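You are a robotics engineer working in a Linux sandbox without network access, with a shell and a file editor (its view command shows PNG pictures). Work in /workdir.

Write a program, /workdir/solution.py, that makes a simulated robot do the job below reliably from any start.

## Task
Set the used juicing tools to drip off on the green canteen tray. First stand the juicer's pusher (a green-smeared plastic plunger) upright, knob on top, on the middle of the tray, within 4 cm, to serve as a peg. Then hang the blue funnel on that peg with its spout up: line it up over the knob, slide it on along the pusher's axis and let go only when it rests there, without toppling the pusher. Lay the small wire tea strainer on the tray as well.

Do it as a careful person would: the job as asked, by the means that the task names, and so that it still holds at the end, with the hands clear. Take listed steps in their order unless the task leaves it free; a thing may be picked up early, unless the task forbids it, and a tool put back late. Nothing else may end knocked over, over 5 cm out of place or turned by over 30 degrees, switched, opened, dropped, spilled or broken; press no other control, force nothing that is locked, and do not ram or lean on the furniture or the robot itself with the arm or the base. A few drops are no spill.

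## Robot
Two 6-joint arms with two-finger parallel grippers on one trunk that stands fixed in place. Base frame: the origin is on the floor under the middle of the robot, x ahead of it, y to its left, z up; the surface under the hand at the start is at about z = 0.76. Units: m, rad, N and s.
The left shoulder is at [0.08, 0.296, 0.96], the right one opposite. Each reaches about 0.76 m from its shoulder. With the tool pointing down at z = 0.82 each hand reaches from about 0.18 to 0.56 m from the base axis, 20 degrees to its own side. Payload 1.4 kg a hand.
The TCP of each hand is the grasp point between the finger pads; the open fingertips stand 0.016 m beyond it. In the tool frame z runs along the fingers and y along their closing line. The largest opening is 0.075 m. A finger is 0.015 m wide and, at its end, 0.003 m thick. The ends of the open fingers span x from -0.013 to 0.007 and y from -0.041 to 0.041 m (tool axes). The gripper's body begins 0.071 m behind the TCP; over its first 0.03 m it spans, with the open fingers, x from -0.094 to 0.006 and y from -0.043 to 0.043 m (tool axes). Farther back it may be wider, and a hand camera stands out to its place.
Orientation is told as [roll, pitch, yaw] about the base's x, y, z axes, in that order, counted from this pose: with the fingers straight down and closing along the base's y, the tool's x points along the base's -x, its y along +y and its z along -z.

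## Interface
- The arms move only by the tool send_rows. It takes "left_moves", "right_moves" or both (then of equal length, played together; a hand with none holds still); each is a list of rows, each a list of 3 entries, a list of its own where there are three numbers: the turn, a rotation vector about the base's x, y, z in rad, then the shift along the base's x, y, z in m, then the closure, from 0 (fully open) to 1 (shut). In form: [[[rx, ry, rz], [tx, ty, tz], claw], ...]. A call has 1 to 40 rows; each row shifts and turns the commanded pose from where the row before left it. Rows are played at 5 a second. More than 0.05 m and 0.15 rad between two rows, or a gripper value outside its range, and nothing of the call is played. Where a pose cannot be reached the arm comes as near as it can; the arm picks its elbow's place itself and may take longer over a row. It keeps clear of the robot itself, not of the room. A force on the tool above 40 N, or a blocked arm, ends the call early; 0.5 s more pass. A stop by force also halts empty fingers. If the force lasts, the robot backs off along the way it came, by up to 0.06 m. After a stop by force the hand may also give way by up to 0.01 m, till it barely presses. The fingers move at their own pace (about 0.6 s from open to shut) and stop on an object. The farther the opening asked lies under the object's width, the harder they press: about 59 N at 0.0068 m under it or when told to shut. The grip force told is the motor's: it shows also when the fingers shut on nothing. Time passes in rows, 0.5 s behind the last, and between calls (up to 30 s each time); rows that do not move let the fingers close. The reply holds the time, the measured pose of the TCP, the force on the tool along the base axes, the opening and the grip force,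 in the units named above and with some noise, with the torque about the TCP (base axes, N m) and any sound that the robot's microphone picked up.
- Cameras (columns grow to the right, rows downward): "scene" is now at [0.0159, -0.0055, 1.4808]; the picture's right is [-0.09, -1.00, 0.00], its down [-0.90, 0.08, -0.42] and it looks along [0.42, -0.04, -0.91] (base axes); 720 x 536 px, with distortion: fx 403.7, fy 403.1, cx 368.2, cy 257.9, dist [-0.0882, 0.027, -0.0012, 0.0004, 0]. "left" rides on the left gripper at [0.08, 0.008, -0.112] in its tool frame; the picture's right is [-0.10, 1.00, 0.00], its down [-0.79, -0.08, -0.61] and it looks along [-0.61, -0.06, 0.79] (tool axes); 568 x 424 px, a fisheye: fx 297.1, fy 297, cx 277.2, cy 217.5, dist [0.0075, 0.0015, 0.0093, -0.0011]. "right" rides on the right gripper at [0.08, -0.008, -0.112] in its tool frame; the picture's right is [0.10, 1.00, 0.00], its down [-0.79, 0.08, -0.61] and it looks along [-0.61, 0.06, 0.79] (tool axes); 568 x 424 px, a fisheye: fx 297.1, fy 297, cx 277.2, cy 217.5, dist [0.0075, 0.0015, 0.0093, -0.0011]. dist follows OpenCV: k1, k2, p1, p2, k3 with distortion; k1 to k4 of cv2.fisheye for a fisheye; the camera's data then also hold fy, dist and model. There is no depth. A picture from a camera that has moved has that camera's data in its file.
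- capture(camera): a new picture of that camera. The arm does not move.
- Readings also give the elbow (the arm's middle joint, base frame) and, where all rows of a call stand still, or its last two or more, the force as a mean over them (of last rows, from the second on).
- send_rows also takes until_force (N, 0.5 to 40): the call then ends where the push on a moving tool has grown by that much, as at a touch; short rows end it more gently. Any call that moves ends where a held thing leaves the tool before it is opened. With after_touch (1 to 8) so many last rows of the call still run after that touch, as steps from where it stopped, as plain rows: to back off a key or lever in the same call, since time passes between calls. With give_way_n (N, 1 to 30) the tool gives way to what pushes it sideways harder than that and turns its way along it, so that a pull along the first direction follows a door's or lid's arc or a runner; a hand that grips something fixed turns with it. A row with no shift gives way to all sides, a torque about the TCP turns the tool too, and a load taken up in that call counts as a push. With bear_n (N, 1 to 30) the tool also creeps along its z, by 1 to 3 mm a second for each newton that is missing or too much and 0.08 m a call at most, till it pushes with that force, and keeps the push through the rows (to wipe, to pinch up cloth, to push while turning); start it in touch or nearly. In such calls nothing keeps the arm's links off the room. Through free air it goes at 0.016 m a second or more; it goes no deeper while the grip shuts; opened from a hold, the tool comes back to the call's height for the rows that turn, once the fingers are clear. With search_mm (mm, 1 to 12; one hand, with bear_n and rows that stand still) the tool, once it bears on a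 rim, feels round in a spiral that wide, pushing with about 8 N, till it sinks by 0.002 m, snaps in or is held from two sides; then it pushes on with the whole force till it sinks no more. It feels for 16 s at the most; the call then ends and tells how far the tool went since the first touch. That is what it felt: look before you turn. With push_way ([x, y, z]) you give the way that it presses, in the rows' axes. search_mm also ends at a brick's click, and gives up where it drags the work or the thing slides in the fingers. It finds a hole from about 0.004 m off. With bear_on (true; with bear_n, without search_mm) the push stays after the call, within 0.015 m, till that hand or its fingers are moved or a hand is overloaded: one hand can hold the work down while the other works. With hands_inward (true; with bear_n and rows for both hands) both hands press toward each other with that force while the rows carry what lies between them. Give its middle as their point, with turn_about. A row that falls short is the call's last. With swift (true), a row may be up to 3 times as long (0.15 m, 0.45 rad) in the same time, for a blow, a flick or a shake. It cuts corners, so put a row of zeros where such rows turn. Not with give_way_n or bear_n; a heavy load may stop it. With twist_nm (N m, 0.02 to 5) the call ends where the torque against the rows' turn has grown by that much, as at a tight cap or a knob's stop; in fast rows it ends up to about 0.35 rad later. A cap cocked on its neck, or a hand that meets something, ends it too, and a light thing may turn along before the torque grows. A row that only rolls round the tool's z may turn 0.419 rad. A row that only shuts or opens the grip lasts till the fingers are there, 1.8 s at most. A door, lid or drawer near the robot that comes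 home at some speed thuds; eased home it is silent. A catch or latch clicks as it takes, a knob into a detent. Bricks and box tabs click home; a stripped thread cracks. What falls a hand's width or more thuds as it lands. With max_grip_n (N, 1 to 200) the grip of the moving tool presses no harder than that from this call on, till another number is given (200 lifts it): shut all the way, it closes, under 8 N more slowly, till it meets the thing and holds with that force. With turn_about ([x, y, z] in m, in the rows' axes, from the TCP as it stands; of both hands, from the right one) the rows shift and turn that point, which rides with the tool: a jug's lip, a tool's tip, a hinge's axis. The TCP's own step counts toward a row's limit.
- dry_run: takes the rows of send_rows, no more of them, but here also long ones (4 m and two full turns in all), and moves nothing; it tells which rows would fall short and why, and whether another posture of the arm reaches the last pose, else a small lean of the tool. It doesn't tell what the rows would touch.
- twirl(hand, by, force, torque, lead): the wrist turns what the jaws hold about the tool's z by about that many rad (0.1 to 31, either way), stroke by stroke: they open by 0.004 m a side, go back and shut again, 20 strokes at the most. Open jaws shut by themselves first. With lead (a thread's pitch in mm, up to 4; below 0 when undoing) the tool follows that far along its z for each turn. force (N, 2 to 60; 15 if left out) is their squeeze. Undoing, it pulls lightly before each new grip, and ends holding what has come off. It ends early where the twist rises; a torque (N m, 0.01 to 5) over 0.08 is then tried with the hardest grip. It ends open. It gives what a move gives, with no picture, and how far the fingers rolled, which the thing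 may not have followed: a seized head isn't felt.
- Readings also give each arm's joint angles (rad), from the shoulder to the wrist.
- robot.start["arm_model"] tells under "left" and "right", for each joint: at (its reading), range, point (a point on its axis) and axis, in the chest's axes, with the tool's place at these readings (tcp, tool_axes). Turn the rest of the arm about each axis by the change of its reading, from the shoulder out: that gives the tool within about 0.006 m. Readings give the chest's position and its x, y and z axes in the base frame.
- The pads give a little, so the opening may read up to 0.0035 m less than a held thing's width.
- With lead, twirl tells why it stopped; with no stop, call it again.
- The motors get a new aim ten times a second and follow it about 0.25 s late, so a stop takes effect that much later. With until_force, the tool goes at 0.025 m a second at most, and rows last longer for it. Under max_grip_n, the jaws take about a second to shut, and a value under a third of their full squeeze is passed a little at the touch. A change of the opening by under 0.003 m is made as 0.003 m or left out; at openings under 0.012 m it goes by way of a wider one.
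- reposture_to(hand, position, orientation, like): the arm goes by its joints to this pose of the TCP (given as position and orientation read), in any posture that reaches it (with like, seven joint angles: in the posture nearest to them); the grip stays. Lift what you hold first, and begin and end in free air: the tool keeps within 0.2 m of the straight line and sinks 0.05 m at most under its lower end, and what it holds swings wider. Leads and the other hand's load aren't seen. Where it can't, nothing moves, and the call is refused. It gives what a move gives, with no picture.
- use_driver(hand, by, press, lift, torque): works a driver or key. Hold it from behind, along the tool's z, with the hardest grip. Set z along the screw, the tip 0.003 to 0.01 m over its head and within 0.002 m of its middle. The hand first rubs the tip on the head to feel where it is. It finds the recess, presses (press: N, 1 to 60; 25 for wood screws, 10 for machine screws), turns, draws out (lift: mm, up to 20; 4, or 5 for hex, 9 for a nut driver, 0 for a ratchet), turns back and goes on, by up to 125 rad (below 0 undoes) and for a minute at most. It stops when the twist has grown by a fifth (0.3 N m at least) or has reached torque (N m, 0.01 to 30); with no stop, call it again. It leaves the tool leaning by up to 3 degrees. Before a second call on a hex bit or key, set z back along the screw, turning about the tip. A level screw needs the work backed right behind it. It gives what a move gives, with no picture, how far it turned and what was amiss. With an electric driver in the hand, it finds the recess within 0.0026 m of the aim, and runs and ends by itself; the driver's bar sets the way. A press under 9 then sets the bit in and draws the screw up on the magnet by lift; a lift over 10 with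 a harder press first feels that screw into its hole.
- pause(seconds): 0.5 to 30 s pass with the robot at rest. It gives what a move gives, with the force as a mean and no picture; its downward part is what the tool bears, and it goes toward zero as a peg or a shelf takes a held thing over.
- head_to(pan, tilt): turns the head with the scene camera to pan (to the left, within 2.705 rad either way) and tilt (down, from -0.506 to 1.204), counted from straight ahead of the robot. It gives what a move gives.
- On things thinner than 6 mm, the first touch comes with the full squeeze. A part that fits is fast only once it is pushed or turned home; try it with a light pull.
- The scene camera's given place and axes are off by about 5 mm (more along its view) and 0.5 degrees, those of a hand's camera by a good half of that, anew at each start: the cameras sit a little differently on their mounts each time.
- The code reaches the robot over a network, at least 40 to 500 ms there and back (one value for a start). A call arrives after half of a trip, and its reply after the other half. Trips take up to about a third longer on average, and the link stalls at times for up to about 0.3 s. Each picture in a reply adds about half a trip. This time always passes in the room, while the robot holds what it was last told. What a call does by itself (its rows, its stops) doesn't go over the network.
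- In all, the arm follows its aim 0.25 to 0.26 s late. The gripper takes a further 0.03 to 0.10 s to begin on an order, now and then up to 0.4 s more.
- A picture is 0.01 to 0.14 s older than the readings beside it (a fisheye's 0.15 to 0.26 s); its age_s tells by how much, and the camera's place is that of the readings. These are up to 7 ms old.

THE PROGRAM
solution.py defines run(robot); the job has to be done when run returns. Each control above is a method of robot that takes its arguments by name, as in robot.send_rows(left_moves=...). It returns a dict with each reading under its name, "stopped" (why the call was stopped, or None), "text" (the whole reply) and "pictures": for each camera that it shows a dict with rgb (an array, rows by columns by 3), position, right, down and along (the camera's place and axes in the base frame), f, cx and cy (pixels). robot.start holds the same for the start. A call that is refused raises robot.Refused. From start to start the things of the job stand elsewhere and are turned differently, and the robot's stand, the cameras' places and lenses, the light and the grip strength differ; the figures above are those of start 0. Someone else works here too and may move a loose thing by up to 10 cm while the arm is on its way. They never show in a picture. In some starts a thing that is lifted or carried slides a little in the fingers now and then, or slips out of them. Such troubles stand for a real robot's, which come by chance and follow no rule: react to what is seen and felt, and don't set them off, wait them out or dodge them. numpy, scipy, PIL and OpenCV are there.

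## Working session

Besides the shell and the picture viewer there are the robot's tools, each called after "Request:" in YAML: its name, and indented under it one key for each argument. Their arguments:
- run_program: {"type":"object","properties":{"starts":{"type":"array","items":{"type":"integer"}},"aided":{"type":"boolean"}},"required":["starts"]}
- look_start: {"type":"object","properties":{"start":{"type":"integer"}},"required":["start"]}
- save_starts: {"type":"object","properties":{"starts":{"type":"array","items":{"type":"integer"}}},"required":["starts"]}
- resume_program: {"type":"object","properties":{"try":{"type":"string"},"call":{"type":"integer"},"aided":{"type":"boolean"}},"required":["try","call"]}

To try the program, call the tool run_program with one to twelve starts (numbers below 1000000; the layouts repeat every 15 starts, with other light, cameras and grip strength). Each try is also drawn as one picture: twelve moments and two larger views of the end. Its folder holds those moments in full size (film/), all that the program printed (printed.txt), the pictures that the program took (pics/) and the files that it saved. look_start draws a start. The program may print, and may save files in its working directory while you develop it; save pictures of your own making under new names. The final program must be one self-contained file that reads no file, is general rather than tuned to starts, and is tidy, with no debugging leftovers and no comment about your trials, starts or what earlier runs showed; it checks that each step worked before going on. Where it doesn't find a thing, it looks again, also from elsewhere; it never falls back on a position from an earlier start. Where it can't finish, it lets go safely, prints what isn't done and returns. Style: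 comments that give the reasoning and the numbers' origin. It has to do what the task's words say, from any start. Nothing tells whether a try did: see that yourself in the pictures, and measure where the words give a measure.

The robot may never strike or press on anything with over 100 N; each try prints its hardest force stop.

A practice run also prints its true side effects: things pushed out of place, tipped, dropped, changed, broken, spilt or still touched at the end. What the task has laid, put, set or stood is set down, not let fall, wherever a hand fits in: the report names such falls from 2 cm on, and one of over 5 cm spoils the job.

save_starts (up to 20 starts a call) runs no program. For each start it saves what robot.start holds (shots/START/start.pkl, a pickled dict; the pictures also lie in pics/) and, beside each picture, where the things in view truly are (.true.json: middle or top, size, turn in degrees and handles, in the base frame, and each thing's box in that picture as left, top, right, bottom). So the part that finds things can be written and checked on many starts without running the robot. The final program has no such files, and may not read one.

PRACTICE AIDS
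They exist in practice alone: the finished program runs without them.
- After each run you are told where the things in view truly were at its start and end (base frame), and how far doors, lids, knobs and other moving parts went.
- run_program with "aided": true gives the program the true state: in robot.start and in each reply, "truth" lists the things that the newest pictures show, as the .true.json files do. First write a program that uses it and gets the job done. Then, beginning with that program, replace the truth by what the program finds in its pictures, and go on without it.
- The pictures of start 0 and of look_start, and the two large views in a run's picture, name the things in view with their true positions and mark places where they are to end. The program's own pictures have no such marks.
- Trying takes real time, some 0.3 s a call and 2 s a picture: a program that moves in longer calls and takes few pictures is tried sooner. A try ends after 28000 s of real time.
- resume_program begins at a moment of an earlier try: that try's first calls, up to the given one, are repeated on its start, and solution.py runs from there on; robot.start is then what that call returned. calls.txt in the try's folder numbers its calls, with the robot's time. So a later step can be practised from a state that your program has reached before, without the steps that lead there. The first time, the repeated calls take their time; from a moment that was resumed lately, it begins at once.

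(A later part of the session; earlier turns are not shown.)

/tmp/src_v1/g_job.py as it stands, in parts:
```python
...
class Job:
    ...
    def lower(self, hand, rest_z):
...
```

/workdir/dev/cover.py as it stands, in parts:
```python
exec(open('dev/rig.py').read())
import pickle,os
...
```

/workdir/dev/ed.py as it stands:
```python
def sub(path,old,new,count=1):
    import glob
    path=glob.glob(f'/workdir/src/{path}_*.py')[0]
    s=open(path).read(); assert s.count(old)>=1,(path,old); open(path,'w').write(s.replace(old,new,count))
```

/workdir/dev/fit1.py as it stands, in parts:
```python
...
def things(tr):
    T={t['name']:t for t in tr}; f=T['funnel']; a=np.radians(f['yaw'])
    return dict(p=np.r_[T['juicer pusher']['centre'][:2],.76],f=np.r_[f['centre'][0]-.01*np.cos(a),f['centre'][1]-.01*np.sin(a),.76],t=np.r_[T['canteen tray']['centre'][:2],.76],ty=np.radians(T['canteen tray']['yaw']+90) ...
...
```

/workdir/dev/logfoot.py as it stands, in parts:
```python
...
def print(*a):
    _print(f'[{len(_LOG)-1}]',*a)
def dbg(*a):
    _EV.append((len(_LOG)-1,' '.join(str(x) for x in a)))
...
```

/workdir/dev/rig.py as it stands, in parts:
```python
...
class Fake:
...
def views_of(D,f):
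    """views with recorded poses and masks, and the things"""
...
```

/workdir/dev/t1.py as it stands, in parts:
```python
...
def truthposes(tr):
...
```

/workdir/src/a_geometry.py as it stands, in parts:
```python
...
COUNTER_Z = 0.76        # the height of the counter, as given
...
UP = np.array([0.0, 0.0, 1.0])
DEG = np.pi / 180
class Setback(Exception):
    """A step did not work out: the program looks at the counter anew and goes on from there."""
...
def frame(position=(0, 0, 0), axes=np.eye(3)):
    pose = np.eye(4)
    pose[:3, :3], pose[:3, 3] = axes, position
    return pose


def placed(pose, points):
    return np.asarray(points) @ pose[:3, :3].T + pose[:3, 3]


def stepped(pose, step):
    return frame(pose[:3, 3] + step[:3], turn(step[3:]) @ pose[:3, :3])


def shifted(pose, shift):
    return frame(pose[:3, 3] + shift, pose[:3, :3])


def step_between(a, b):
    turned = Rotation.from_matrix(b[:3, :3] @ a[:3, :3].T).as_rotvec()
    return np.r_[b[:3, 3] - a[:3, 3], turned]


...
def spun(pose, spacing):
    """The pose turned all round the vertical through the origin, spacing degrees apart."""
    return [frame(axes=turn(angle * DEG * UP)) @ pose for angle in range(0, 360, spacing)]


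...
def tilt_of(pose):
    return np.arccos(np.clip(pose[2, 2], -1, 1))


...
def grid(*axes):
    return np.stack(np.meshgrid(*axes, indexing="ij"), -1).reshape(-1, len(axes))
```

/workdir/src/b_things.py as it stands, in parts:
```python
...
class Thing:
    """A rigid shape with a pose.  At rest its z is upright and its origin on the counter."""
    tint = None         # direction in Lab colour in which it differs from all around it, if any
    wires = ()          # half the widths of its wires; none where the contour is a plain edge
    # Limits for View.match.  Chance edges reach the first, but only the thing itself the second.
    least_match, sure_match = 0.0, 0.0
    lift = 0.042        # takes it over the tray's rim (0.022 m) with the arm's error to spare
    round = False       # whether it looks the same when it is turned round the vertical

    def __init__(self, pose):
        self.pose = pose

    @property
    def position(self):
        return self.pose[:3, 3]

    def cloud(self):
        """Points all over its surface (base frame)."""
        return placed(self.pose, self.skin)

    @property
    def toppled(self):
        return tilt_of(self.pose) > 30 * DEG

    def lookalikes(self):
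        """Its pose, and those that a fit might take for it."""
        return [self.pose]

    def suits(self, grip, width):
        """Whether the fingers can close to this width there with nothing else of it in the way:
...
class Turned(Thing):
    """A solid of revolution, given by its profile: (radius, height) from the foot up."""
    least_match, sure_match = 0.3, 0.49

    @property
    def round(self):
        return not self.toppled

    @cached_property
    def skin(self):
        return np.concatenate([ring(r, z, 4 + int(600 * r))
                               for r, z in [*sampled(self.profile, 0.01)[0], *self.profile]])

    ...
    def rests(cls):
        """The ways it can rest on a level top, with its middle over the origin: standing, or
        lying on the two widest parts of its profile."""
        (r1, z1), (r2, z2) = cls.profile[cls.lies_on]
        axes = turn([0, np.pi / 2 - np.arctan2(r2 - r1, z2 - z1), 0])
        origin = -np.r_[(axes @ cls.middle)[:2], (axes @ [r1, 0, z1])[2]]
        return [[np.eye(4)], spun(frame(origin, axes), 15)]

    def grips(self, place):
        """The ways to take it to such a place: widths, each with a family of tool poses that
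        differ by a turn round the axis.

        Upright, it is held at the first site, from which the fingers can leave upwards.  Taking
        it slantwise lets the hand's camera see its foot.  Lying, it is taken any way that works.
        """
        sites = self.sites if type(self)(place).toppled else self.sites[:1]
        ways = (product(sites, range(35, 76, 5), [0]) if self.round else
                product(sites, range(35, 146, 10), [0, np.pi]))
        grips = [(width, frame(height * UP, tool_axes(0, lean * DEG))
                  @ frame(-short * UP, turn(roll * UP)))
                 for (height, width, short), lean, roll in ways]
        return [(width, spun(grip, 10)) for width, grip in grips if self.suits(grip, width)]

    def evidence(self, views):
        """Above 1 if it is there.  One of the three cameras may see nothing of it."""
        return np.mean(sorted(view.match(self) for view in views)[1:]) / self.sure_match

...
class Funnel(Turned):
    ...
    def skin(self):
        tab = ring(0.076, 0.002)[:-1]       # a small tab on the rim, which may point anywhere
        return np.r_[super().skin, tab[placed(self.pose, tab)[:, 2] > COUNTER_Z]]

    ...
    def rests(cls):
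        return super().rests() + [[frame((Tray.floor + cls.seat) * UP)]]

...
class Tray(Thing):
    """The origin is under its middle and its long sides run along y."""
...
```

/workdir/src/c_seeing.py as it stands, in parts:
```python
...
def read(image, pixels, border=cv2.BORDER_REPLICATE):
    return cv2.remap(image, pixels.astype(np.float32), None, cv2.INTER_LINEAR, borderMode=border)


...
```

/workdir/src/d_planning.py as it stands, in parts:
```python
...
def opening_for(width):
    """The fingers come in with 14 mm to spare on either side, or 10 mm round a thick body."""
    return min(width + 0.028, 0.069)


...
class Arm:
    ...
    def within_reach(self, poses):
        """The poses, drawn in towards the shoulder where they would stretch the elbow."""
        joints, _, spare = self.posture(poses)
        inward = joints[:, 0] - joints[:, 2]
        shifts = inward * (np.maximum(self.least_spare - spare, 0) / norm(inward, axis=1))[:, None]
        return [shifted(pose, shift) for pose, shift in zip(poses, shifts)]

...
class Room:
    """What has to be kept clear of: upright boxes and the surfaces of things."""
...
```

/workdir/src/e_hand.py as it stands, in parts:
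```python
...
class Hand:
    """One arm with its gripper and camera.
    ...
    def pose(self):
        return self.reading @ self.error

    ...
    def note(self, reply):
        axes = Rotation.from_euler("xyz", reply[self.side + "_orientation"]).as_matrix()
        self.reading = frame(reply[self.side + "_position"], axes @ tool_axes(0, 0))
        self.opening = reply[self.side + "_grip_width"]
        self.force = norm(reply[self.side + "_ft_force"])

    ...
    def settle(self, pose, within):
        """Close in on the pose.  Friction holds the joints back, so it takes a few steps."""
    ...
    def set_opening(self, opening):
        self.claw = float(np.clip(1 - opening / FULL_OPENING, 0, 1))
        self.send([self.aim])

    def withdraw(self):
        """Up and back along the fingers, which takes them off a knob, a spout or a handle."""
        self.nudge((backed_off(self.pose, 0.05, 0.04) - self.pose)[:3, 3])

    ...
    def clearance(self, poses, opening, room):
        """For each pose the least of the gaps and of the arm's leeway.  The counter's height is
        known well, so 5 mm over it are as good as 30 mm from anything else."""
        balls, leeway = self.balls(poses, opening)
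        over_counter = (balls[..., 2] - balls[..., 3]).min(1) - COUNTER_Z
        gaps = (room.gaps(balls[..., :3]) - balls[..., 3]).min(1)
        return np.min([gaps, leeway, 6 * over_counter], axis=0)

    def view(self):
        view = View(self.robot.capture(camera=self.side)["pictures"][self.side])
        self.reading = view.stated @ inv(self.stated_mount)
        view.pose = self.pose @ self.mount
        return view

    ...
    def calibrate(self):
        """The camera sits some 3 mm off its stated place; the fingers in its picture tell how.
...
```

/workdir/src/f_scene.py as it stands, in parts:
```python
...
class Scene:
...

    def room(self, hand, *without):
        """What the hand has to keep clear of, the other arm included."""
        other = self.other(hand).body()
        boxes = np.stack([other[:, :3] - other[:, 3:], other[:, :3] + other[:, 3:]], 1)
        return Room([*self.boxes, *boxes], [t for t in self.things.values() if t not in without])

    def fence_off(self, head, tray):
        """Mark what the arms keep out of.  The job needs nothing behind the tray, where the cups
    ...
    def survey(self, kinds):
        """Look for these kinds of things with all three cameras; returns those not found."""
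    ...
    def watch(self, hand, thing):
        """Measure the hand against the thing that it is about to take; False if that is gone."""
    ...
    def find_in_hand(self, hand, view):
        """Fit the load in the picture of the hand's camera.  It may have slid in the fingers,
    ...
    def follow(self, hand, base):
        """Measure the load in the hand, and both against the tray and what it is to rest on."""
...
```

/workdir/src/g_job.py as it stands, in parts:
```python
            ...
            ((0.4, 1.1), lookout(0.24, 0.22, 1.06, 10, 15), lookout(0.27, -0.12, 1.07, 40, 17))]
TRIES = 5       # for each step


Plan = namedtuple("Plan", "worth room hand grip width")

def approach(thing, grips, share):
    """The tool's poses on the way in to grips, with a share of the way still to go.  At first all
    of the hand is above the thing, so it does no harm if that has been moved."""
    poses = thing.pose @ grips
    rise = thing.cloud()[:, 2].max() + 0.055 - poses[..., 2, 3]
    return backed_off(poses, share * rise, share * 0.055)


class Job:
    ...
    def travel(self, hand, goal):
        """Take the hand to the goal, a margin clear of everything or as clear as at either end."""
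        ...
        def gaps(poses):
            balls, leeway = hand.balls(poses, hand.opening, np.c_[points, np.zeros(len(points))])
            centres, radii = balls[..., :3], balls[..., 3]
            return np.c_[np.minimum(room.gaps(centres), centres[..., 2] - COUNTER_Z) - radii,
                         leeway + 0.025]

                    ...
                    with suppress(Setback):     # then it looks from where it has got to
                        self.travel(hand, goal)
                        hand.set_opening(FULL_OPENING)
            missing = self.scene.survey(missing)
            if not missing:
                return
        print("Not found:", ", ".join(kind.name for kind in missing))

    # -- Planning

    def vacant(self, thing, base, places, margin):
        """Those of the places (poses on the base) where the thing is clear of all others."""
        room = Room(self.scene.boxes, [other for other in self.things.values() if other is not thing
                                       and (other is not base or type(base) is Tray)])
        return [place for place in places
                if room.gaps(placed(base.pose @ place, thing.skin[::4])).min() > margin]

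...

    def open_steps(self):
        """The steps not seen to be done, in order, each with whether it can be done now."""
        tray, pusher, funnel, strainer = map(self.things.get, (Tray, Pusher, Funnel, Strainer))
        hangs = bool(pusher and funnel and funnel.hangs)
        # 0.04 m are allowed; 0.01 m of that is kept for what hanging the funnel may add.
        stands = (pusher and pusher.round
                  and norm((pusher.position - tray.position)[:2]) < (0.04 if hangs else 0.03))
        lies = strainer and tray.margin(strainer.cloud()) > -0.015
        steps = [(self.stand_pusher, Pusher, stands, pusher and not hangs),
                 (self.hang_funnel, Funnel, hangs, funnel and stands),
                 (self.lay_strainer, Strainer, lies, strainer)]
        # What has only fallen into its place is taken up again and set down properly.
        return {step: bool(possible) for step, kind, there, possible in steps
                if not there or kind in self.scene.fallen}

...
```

```bash
cd /workdir && python3 - <<'E'
exec(open('/workdir/dev/ed.py').read())
sub('b','''    round = False       # whether it looks the same when it is turned round the vertical
''','''    round = False       # whether it looks the same when it is turned round the vertical
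    spins = [np.eye(4)]     # the turns that leave its shape as it is
''')
sub('b','''    least_match, sure_match = 0.3, 0.49
''','''    least_match, sure_match = 0.3, 0.49
    spins = spun(np.eye(4), 10)
''')
sub('b','''        return [(width, spun(grip, 10)) for width, grip in grips if self.suits(grip, width)]''','''        return [(width, self.spins @ grip) for width, grip in grips if self.suits(grip, width)]''')
s=open('src/g_job.py').read()
s=s.replace('Plan = namedtuple("Plan", "worth room hand grip width")','''TIGHT = 0.008   # with less room than this for the hand, way is made first if that can be done

# A move: the hand takes the thing with this grip (of this width) to one of the places on the base.
Plan = namedtuple("Plan", "room thing base places hand grip width", defaults=[None] * 6)''')
s=s.replace("TRIES = 5       # for each step\n\n","TRIES = 8       # for each step; a fall takes up to four of them")
a=s.index('    # -- Planning'); b=s.index('    def open_steps')
s=s[:a]+'''    # -- Planning.  Places are poses in the frame of a base: the tray, or the pusher as a peg.

    def vacant(self, thing, base, places, margin):
        """Those of the places where the thing is clear of all but a peg that it is to hang on."""
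        room = Room(self.scene.boxes, self.scene.all_but(thing, base))
        return [place for place in places
                if room.gaps(placed(base.pose @ place, thing.skin[::3])).min() > margin]

    def best_place(self, plan):
        """The place that leaves the hand most room: that room, and the place.  Among equals it is
        the one that takes the least turning."""
        _, thing, base, places, hand, grip, width = plan
        room, poses = self.scene.room(hand, thing, base), base.pose @ places @ grip
        clear = np.min([hand.clearance(frame(up * UP) @ poses, opening_for(width), room)
                        for up in (0, thing.at(base.pose @ places[0]).lift)], axis=0)
        turning = Rotation.from_matrix(poses[:, :3, :3] @ (thing.pose @ grip)[:3, :3].T)
        best = np.argmax(np.minimum(clear, 0.03) + 0.05 * np.minimum(clear, 0.06)
                         - 0.001 * turning.magnitude())
        return clear[best], places[best]

    def plan(self, thing, base, places):
        """The hand and the grip that leave most room, in taking the thing and in putting it down.

        Room beyond 0.03 m counts little.  Then a steep grip is preferred, one near the thing's
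        middle and with that on the camera's side, one not tried there before, and the left hand,
        which leaves the head's view free.
        """
        places = [place @ spin for place in self.vacant(thing, base, places, 0.005)
                  for spin in thing.spins]
        options = [(-1, Plan(0))]
        for hand, (width, grips) in product(self.hands, thing.grips(places[0]) if places else []):
            room, poses = self.scene.room(hand, thing), thing.pose @ grips
            take = np.min([hand.clearance(approach(thing, grips, share), opening_for(width), room)
                           for share in (0, 1)], axis=0)
            plan = Plan(0, thing, base, places, hand, grips[take.argmax()], width)
            put = self.best_place(plan)[0] if take.max() > 0 else 0     # the same for the family
            middle, least = placed(inv(grips[0]), thing.middle), np.minimum(take, put)
            worth = (np.minimum(least, 0.03) + 0.05 * (np.minimum(take, 0.06) + min(put, 0.06))
                     - 0.008 * poses[:, 2, 2] - 0.1 * norm(middle) + 0.008 * (middle[0] > 0)
                     - sum(0.01 * (norm(poses - pose, axis=(1, 2)) < 0.2) for pose in self.tried)
                     + 0.004 * (hand.side == "left"))
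            options += [(worth[i], plan._replace(room=least[i], grip=grips[i]))
                        for i in np.flatnonzero(least > 0)]
        return max(options, key=lambda option: option[0])[1]

    def spare_places(self, thing):
        """A sample of places where the thing can be left, resting as it does now: on the tray,
        or on the counter to its left unless it could roll away there."""
        spots = grid(np.arange(-2, 3) * 0.04, np.arange(-3, 4 if thing.toppled else 10) * 0.04)
        places = [shifted(rest, [x, y, Tray.floor * (y < Tray.half[1])])
                  for x, y in spots for rest in thing.rests()[int(thing.toppled)]]
        places = self.vacant(thing, self.things[Tray], places, 0.02)
        return np.random.default_rng(len(self.tried)).permutation(places)[:30]

    def plan_ahead(self, thing, base, places, movable):
        """The plan for this move or, if that is tight, for one that makes way for it: a toppled
        thing is laid down the right way round, or a neighbour is set aside."""
        def room_with(other, pose):
            other.pose, real = pose, other.pose
            room, other.pose = self.plan(thing, base, places).room, real
            return room

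        tray, plan = self.things[Tray], self.plan(thing, base, places)
        for other in movable:
            if plan.room < TIGHT and (
                    thing.toppled if other is thing else
                    other is not base and room_with(other, shifted(other.pose, -UP)) > TIGHT):
                spare = self.spare_places(other)
                rooms = np.array([room_with(other, tray.pose @ place) for place in spare])
                better = spare[rooms > max(TIGHT, 0.7 * rooms.max(initial=0))]
                dbg('detour', other.name, rooms.round(3))
                detour = self.plan_ahead(other, tray, better, [m for m in movable if m is not other])
                plan = max(plan, detour, key=lambda each: each.room)
        return plan

    # -- Handling

    def pick(self, plan):
        """Close in on the thing, with a new look before each part of the way, and grip it."""
        _, thing, _, _, hand, grip, width = plan
        self.tried.append(thing.pose @ grip)
        self.travel(hand, approach(thing, grip, 1))
        hand.set_opening(opening_for(width))
        for share in (0.6, 0.25, 0, 0):
            if not self.scene.watch(hand, thing):
                del self.things[type(thing)]
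                raise Setback(f"the {thing.name} is not where it was")
            hand.settle(approach(thing, grip, share), 0.005 if share else 0.0015)
        hand.set_opening(0)
        dbg('width', hand.opening)
        if abs(hand.opening - width) > 0.006:
            raise Setback(f"the fingers have missed the {thing.name}")
        hand.load, hand.grip, hand.width = thing, inv(thing.pose) @ hand.pose, width

    def descend(self, hand, base, place, rise):
        """Bring the load straight down on its place, lining it up anew each time the height has
        about halved, till touch and sight agree that it rests there."""
        load, heights = hand.load, np.geomspace(rise, 0.018, 2 + (rise > 0.05))
        for height in heights:
            self.scene.follow(hand, base)
            hand.settle(shifted(base.pose @ place, height * UP) @ hand.grip,
                        0.003 if height > heights[-1] else 0.0015)
        touched = hand.lower(load.position[2] - (base.pose @ place)[2, 3], 0.006)
        self.scene.follow(hand, base)
        goal = base.pose @ place
        miss = step_between(goal, load.pose)
        dbg('rests', touched, (miss * [1e3, 1e3, 1e3, 57, 57, 57]).round(1))
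        # The pusher rights itself from twice this tilt, and the cone centres the funnel.
        if not touched or norm(miss[:3]) > 0.015 or norm(miss[3:5]) > 8 * DEG:
            raise Setback(f"the {load.name} does not come to rest in its place")
        load.pose = shifted(goal, miss[:3] * [1, 1, 0])

    def put(self, plan):
        """Carry the load over the best of the places and let it down there."""
        _, load, base, _, hand, _, _ = plan
        clear, place = self.best_place(plan._replace(grip=hand.grip))
        dbg('place', round(clear, 3), step_between(np.eye(4), place).round(3))
        if clear < -0.01:
            raise Setback(f"the {load.name} has turned too far in the fingers")
        rise = load.at(base.pose @ place).lift
        above = shifted(base.pose @ place, rise * UP)
        self.travel(hand, above @ hand.grip)
        for last_try in (False, False, True):
            try:
                return self.descend(hand, base, place, rise)
            except Setback as setback:     # straight up again: any other way would drag the peg along
                dbg('again', setback)
                hand.settle(shifted(hand.pose, (above[2, 3] - load.position[2]) * UP), 0.005)
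                if last_try or not hand.holds:
                    raise

    def put_back(self, hand, above):
        """Set the load down where it was taken, or failing that on whatever is below it."""
        with suppress(Setback):
            self.travel(hand, above @ hand.grip)
        with suppress(Setback):
            drop = hand.load.cloud()[:, 2].min() - COUNTER_Z
            hand.lower(drop, doubt=drop)

    def move(self, thing, base, places):
        """Move the thing to one of the places on the base, or else make way for that.  The hand
        ends empty, come what may."""
        plan = self.plan_ahead(thing, base, places, [
            other for other in self.things.values() if type(other) is not Tray])
        if plan.room <= 0:
            raise Setback(f"neither hand can move the {thing.name}")
        thing, hand = plan.thing, plan.hand
        dbg('plan', hand.side, thing.name, round(plan.room, 3), 'site', plan.grip[:3, 3].round(3), 'lean', round(np.arccos(-plan.grip[2, 2]) / DEG), 'z', (thing.pose @ plan.grip)[:3, 2].round(2), 'x', (thing.pose @ plan.grip)[:3, 0].round(2), len(plan.places))
        try:
            self.pick(plan)
            above = shifted(thing.pose, thing.lift * UP)
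            hand.settle(above @ hand.grip, 0.005)
            self.scene.find_in_hand(hand, self.scene.view(hand))
            self.put(plan)
            self.scene.fallen.discard(type(thing))
        except Setback:
            if hand.load:
                hand.set_opening(0)         # for a fresh reading of what is between the fingers
                if hand.holds:
                    self.put_back(hand, above)
                else:
                    del self.things[type(thing)]
                    self.scene.fallen.add(type(thing))
            raise
        finally:
            hand.load = None
            hand.set_opening(opening_for(plan.width))
            hand.withdraw()

    # -- The steps

    def stand_pusher(self):
        self.move(self.things[Pusher], self.things[Tray], [frame(Tray.floor * UP)])

    def hang_funnel(self):
        self.move(self.things[Funnel], self.things[Pusher], [frame(Funnel.seat * UP)])

    def lay_strainer(self):
        """Anywhere on the tray's flat floor, but not under the funnel: that reaches 0.076 m from
        the middle with its tab, and the peg may stand 0.02 m off."""
        strainer, tray = self.things[Strainer], self.things[Tray]
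        spots = grid(np.arange(-6, 7) * 0.015, np.arange(-10, 11) * 0.015, [Tray.floor])
        places = np.array([shifted(pose, spot) for pose in spun(np.eye(4), 15) for spot in spots])
        points = np.array([placed(place, strainer.skin)[:, :2] for place in places])
        fits = ((np.abs(points) < Tray.half_floor - 0.008).all((1, 2))
                & (norm(points, axis=2).min(1) > 0.095))
        self.move(strainer, tray, places[fits])

'''+s[b:]
s=s.replace("(self.stand_pusher, Pusher, stands, pusher and not hangs)","(self.stand_pusher, Pusher, stands, pusher)")
open('src/g_job.py','w').write(s)
sub('b','''    def cloud(self):''','''    def at(self, pose):
        """A thing like it in another pose."""
        return type(self)(pose)

    def cloud(self):''')
sub('b','type(self)(place).toppled','self.at(place).toppled')
sub('f','''    def room(self, hand, *without):
        """What the hand has to keep clear of, the other arm included."""
''','''    def all_but(self, thing, base=None):
        """The things that are in the way when one is moved to a base.  A peg is not; a rim is."""
        return [other for other in self.things.values()
                if other is not thing and (other is not base or type(base) is Tray)]

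    def room(self, hand, thing, base=None):
        """What the hand has to keep clear of with that thing, the other arm included."""
''')
sub('f','[t for t in self.things.values() if t not in without])','self.all_but(thing, base))')
E
sed -n 1,30p src/g_job.py; cat dev/build.py
```

```text
# ---------------------------------------------------------------------------------------------
# The job

def lookout(x, y, z, heading, lean):
    return frame([x, y, z], tool_axes(heading * DEG, lean * DEG))


# Where to look from: the head's pan and tilt, the left hand, the right hand.  The hands are well
# above the juicer and to the sides of the head's view.  What glare, a finger or the picture's
# edge hides from one set shows from the next.
LOOKOUTS = [((0.1, 1.0), lookout(0.25, 0.35, 1.07, -25, 20), lookout(0.24, -0.24, 1.07, 25, 28)),
            ((-0.1, 1.1), lookout(0.22, 0.33, 1.02, -5, 5), lookout(0.25, -0.25, 1.06, 0, 15)),
            ((0.4, 1.1), lookout(0.24, 0.22, 1.06, 10, 15), lookout(0.27, -0.12, 1.07, 40, 17))]
TRIES = 8       # for each step; a fall takes up to four of them
TIGHT = 0.008   # with less room than this for the hand, way is made first if that can be done

# A move: the hand takes the thing with this grip (of this width) to one of the places on the base.
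Plan = namedtuple("Plan", "room thing base places hand grip width", defaults=[None] * 6)


def approach(thing, grips, share):
    """The tool's poses on the way in to grips, with a share of the way still to go.  At first all
    of the hand is above the thing, so it does no harm if that has been moved."""
    poses = thing.pose @ grips
    rise = thing.cloud()[:, 2].max() + 0.055 - poses[..., 2, 3]
    return backed_off(poses, share * rise, share * 0.055)


class Job:
    def __init__(self, robot):
import sys,glob
parts=sorted(glob.glob('src/[a-z]_*.py'))
s=''.join(open(p).read() for p in parts)
if len(sys.argv)>1:
    for f in sys.argv[1:]: s+='\n\n'+open(f).read()
open('solution.py','w').write(s); print(len(s.splitlines()),'lines')
```

```bash
cd /workdir && python3 - <<'E'
exec(open('/workdir/dev/ed.py').read())
sub('b','''    @property
    def toppled(self):
        return tilt_of(self.pose) > 30 * DEG

    def lookalikes''','''    def lookalikes''')
sub('b','''    round = False       # whether it looks the same when it is turned round the vertical
''','''    round = False       # whether it looks the same when it is turned round the vertical
    toppled = False
''')
sub('b','''    @property
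    def round(self):
        return not self.toppled
''','''    @property
    def toppled(self):
        return tilt_of(self.pose) > 30 * DEG

    @property
    def round(self):
        return not self.toppled
''')
E
cat > dev/slip.py <<'E'
# ---- practice only: let each thing fall once, to exercise the recovery
_KINDS=('pusher','funnel','strainer')
_rng=np.random.default_rng()
_WHEN={k:(_rng.choice(['lift','carry','down'],p=[.3,.6,.1]),_rng.random()) for k in _KINDS}
_PHASE={'now':None,'n':0}
def _phase(cls,name,tag):
    f=getattr(cls,name)
    def g(s,*a,**k):
        _PHASE.update(now=tag,n=0); return f(s,*a,**k)
    setattr(cls,name,g)
_phase(Job,'pick','lift'); _phase(Job,'put','carry'); _phase(Job,'descend','down')
_send=Hand.send
def _slip(self,aims):
    w=self.load and _WHEN.get(self.load.name)
    if w and w[0]==_PHASE['now']:
        _PHASE['n']+=1
        if w[0]!='lift' or _PHASE['n']==1:
            del _WHEN[self.load.name]
            aims=list(aims); k=len(aims) if w[0]!='carry' else max(1,int(w[1]*len(aims)))
            kick=np.zeros(3)
            if self.load.name=='pusher':
                a=_rng.random()*2*np.pi; kick=np.array([np.cos(a),np.sin(a),0])*_rng.uniform(.08,.14)
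            if w[0]=='lift': aims=aims+[shifted(aims[-1],.01*UP)]; k+=1
            held,free=aims[:k],(aims[k:]+[aims[-1]]*2)[:2]
            held=held+[stepped(held[-1],np.r_[0,0,0,kick*i]) for i in (1,2)]*bool(kick.any())
            free=[stepped(p,np.r_[0,0,0,kick*2]) for p in free]
            path=self.arm.within_reach(np.array(held+free+[free[-1]]*6))
            claws=[1]*len(held)+[.2]*5+[1]*3
            rows=[[s[3:].tolist(),s[:3].tolist(),c] for s,c in zip(map(step_between,[self.aim,*path],path),claws)]
            r=self.robot.send_rows(**{self.side+'_moves':rows[-40:]}); self.note(r); self.aim=self.reading if r['stopped'] else path[-1]
            raise Setback(f'EMULATED SLIP {w[0]} {w[1]:.2f}')
    _send(self,aims)
Hand.send=_slip
E
cat > dev/t7.py <<'E'
exec(open('dev/rig.py').read())
def dbg(*a):
    if '-v' in sys.argv or a[0]!='evidence': print('   ',*a)
Fake.Refused=Exception
for run in sorted(glob.glob('runs/'+sys.argv[1])):
    k=int(sys.argv[2]) if len(sys.argv)>2 and sys.argv[2].isdigit() else 0
    D=load(run); j0,V0=views_of(D,D['fits'][0]); j0.scene.fence_off(V0['scene'],j0.things[Tray])
    f=D['fits'][k]; job,V=views_of(D,f); job.things.clear(); job.scene.boxes=j0.scene.boxes
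    for h in job.hands: h.error=np.eye(4); h.calibrate()
    t0=time.time(); miss=job.scene.survey([Funnel,Pusher,Strainer]); T=truthposes(D['log'][f['call']][2]['truth'])
    print(run,miss,' '.join(f"{t.name[0]}{(1e3*(t.position-T[t.name][:3,3])).round(0)}" for t in job.things.values() if t.name in T),round(time.time()-t0,1))
    def mv(thing,base,places):
        plan=job.plan_ahead(thing,base,places,[o for o in job.things.values() if type(o) is not Tray]); thing,hand=plan.thing,plan.hand
        if hand: dbg('plan', hand.side, thing.name, round(plan.room, 3), 'site', plan.grip[:3, 3].round(3), 'lean', round(np.arccos(-plan.grip[2, 2]) / DEG), 'z', (thing.pose @ plan.grip)[:3, 2].round(2), 'x', (thing.pose @ plan.grip)[:3, 0].round(2), len(plan.places))
        else: print('   no plan')
    job.move=mv
    for s in(job.stand_pusher,job.hang_funnel,job.lay_strainer):
        t0=time.time()
        try: s(); print('      ',round(time.time()-t0,1),'s')
        except (KeyError,Setback) as e: print('   !!',repr(e))
        if s==job.stand_pusher: job.things[Pusher].pose=frame([*job.things[Tray].position[:2],.764])
        if s==job.hang_funnel: job.things[Funnel].pose=frame([*job.things[Tray].position[:2],.764+.0875])
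E
python3 dev/t7.py '009_start4[67]' 5; python3 dev/t7.py '009_start4[0-2]'
```

```text
    lid [-0.049  0.432] 7814
runs/009_start46 [] f[8. 0. 0.] p[47. 60. 35.] s[ 8.  1. -0.] 16.4
    detour pusher [0.02  0.031 0.031 0.021 0.021 0.042 0.017 0.035 0.05  0.05  0.049 0.015 0.046 0.027 0.044 0.032 0.032 0.047 0.031 0.041 0.042 0.031 0.054 0.023 0.042 0.021 0.037 0.023 0.046 0.063]
    plan left pusher 0.011 site [-0.006 -0.004  0.068] lean 65 z [ 0.54  0.03 -0.84] x [-0.35 -0.9  -0.26] 324
       14.3 s
    plan left funnel 0.031 site [0.    0.    0.093] lean 50 z [ 0.59  0.49 -0.64] x [-0.49 -0.41 -0.77] 36
       0.4 s
    plan left strainer 0.023 site [0.066 0.    0.023] lean 0 z [ 0.  0. -1.] x [ 0.1  -0.99 -0.  ] 108
       1.0 s
    lid [-0.046  0.433] 7697
runs/009_start47 [] f[2. 4. 0.] p[ -4. -66.  39.] s[3. 1. 0.] 17.0
    detour pusher [0.003 0.032 0.009 0.015 0.014 0.038 0.017 0.032 0.039 0.032 0.044 0.025 0.061 0.031 0.045 0.03  0.03  0.031 0.031 0.035 0.038 0.043 0.034 0.018 0.038 0.023 0.028 0.016 0.042 0.063]
    plan left pusher 0.011 site [-0.007  0.003  0.063] lean 105 z [ 0.44  0.33 -0.83] x [ 0.04 -0.93 -0.35] 108
       14.4 s
    plan left funnel 0.029 site [0.    0.    0.093] lean 60 z [ 0.75  0.43 -0.5 ] x [-0.43 -0.25 -0.87] 36
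       0.4 s
    plan left strainer 0.028 site [0.066 0.    0.023] lean 30 z [ 0.06 -0.5  -0.87] x [-0.11  0.86 -0.5 ] 108
       0.9 s
    lid [-0.023  0.429] 8263
runs/009_start40 [] f[-0. -8.  0.] p[-1. -8.  0.] s[-0. -7. -0.] 17.3
    plan left pusher 0.033 site [0.   0.   0.14] lean 55 z [ 0.81  0.14 -0.57] x [-0.56 -0.1  -0.82] 36
       0.2 s
    plan left funnel 0.035 site [0.    0.    0.093] lean 50 z [ 0.49  0.59 -0.64] x [-0.41 -0.49 -0.77] 36
       0.3 s
    plan left strainer 0.028 site [0.066 0.    0.023] lean 10 z [ 0.    0.17 -0.98] x [-0.01 -0.98 -0.17] 108
       0.8 s
    lid [-0.05   0.434] 12895
runs/009_start41 [] f[-6.  4.  0.] p[-6.  4.  0.] s[-6.  3.  0.] 15.0
    plan left pusher 0.035 site [0.   0.   0.14] lean 55 z [ 0.81  0.14 -0.57] x [-0.56 -0.1  -0.82] 36
       0.3 s
    plan left funnel 0.03 site [0.    0.    0.093] lean 60 z [ 0.66  0.56 -0.5 ] x [-0.38 -0.32 -0.87] 36
       0.3 s
    plan left strainer 0.019 site [0.066 0.    0.023] lean 10 z [-0.    0.17 -0.98] x [ 0.01 -0.98 -0.17] 108
       0.7 s
    lid [-0.05   0.433] 11789
runs/009_start42 [] f[-8.  7.  0.] p[-8.  7.  0.] s[-8.  7.  0.] 15.6
    plan left pusher 0.035 site [0.   0.   0.14] lean 65 z [ 0.78  0.45 -0.42] x [-0.37 -0.21 -0.91] 36
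       0.3 s
    plan right funnel 0.049 site [0.    0.    0.093] lean 50 z [ 0.49  0.59 -0.64] x [-0.41 -0.49 -0.77] 36
       0.4 s
    plan left strainer 0.02 site [0.066 0.    0.023] lean 20 z [ 0.02 -0.34 -0.94] x [-0.05  0.94 -0.34] 108
       0.8 s
```

```bash
cd /workdir && python3 dev/build.py dev/logfoot.py dev/slip.py && python3 -c "import ast;ast.parse(open('solution.py').read())"
```

```text
1533 lines
```

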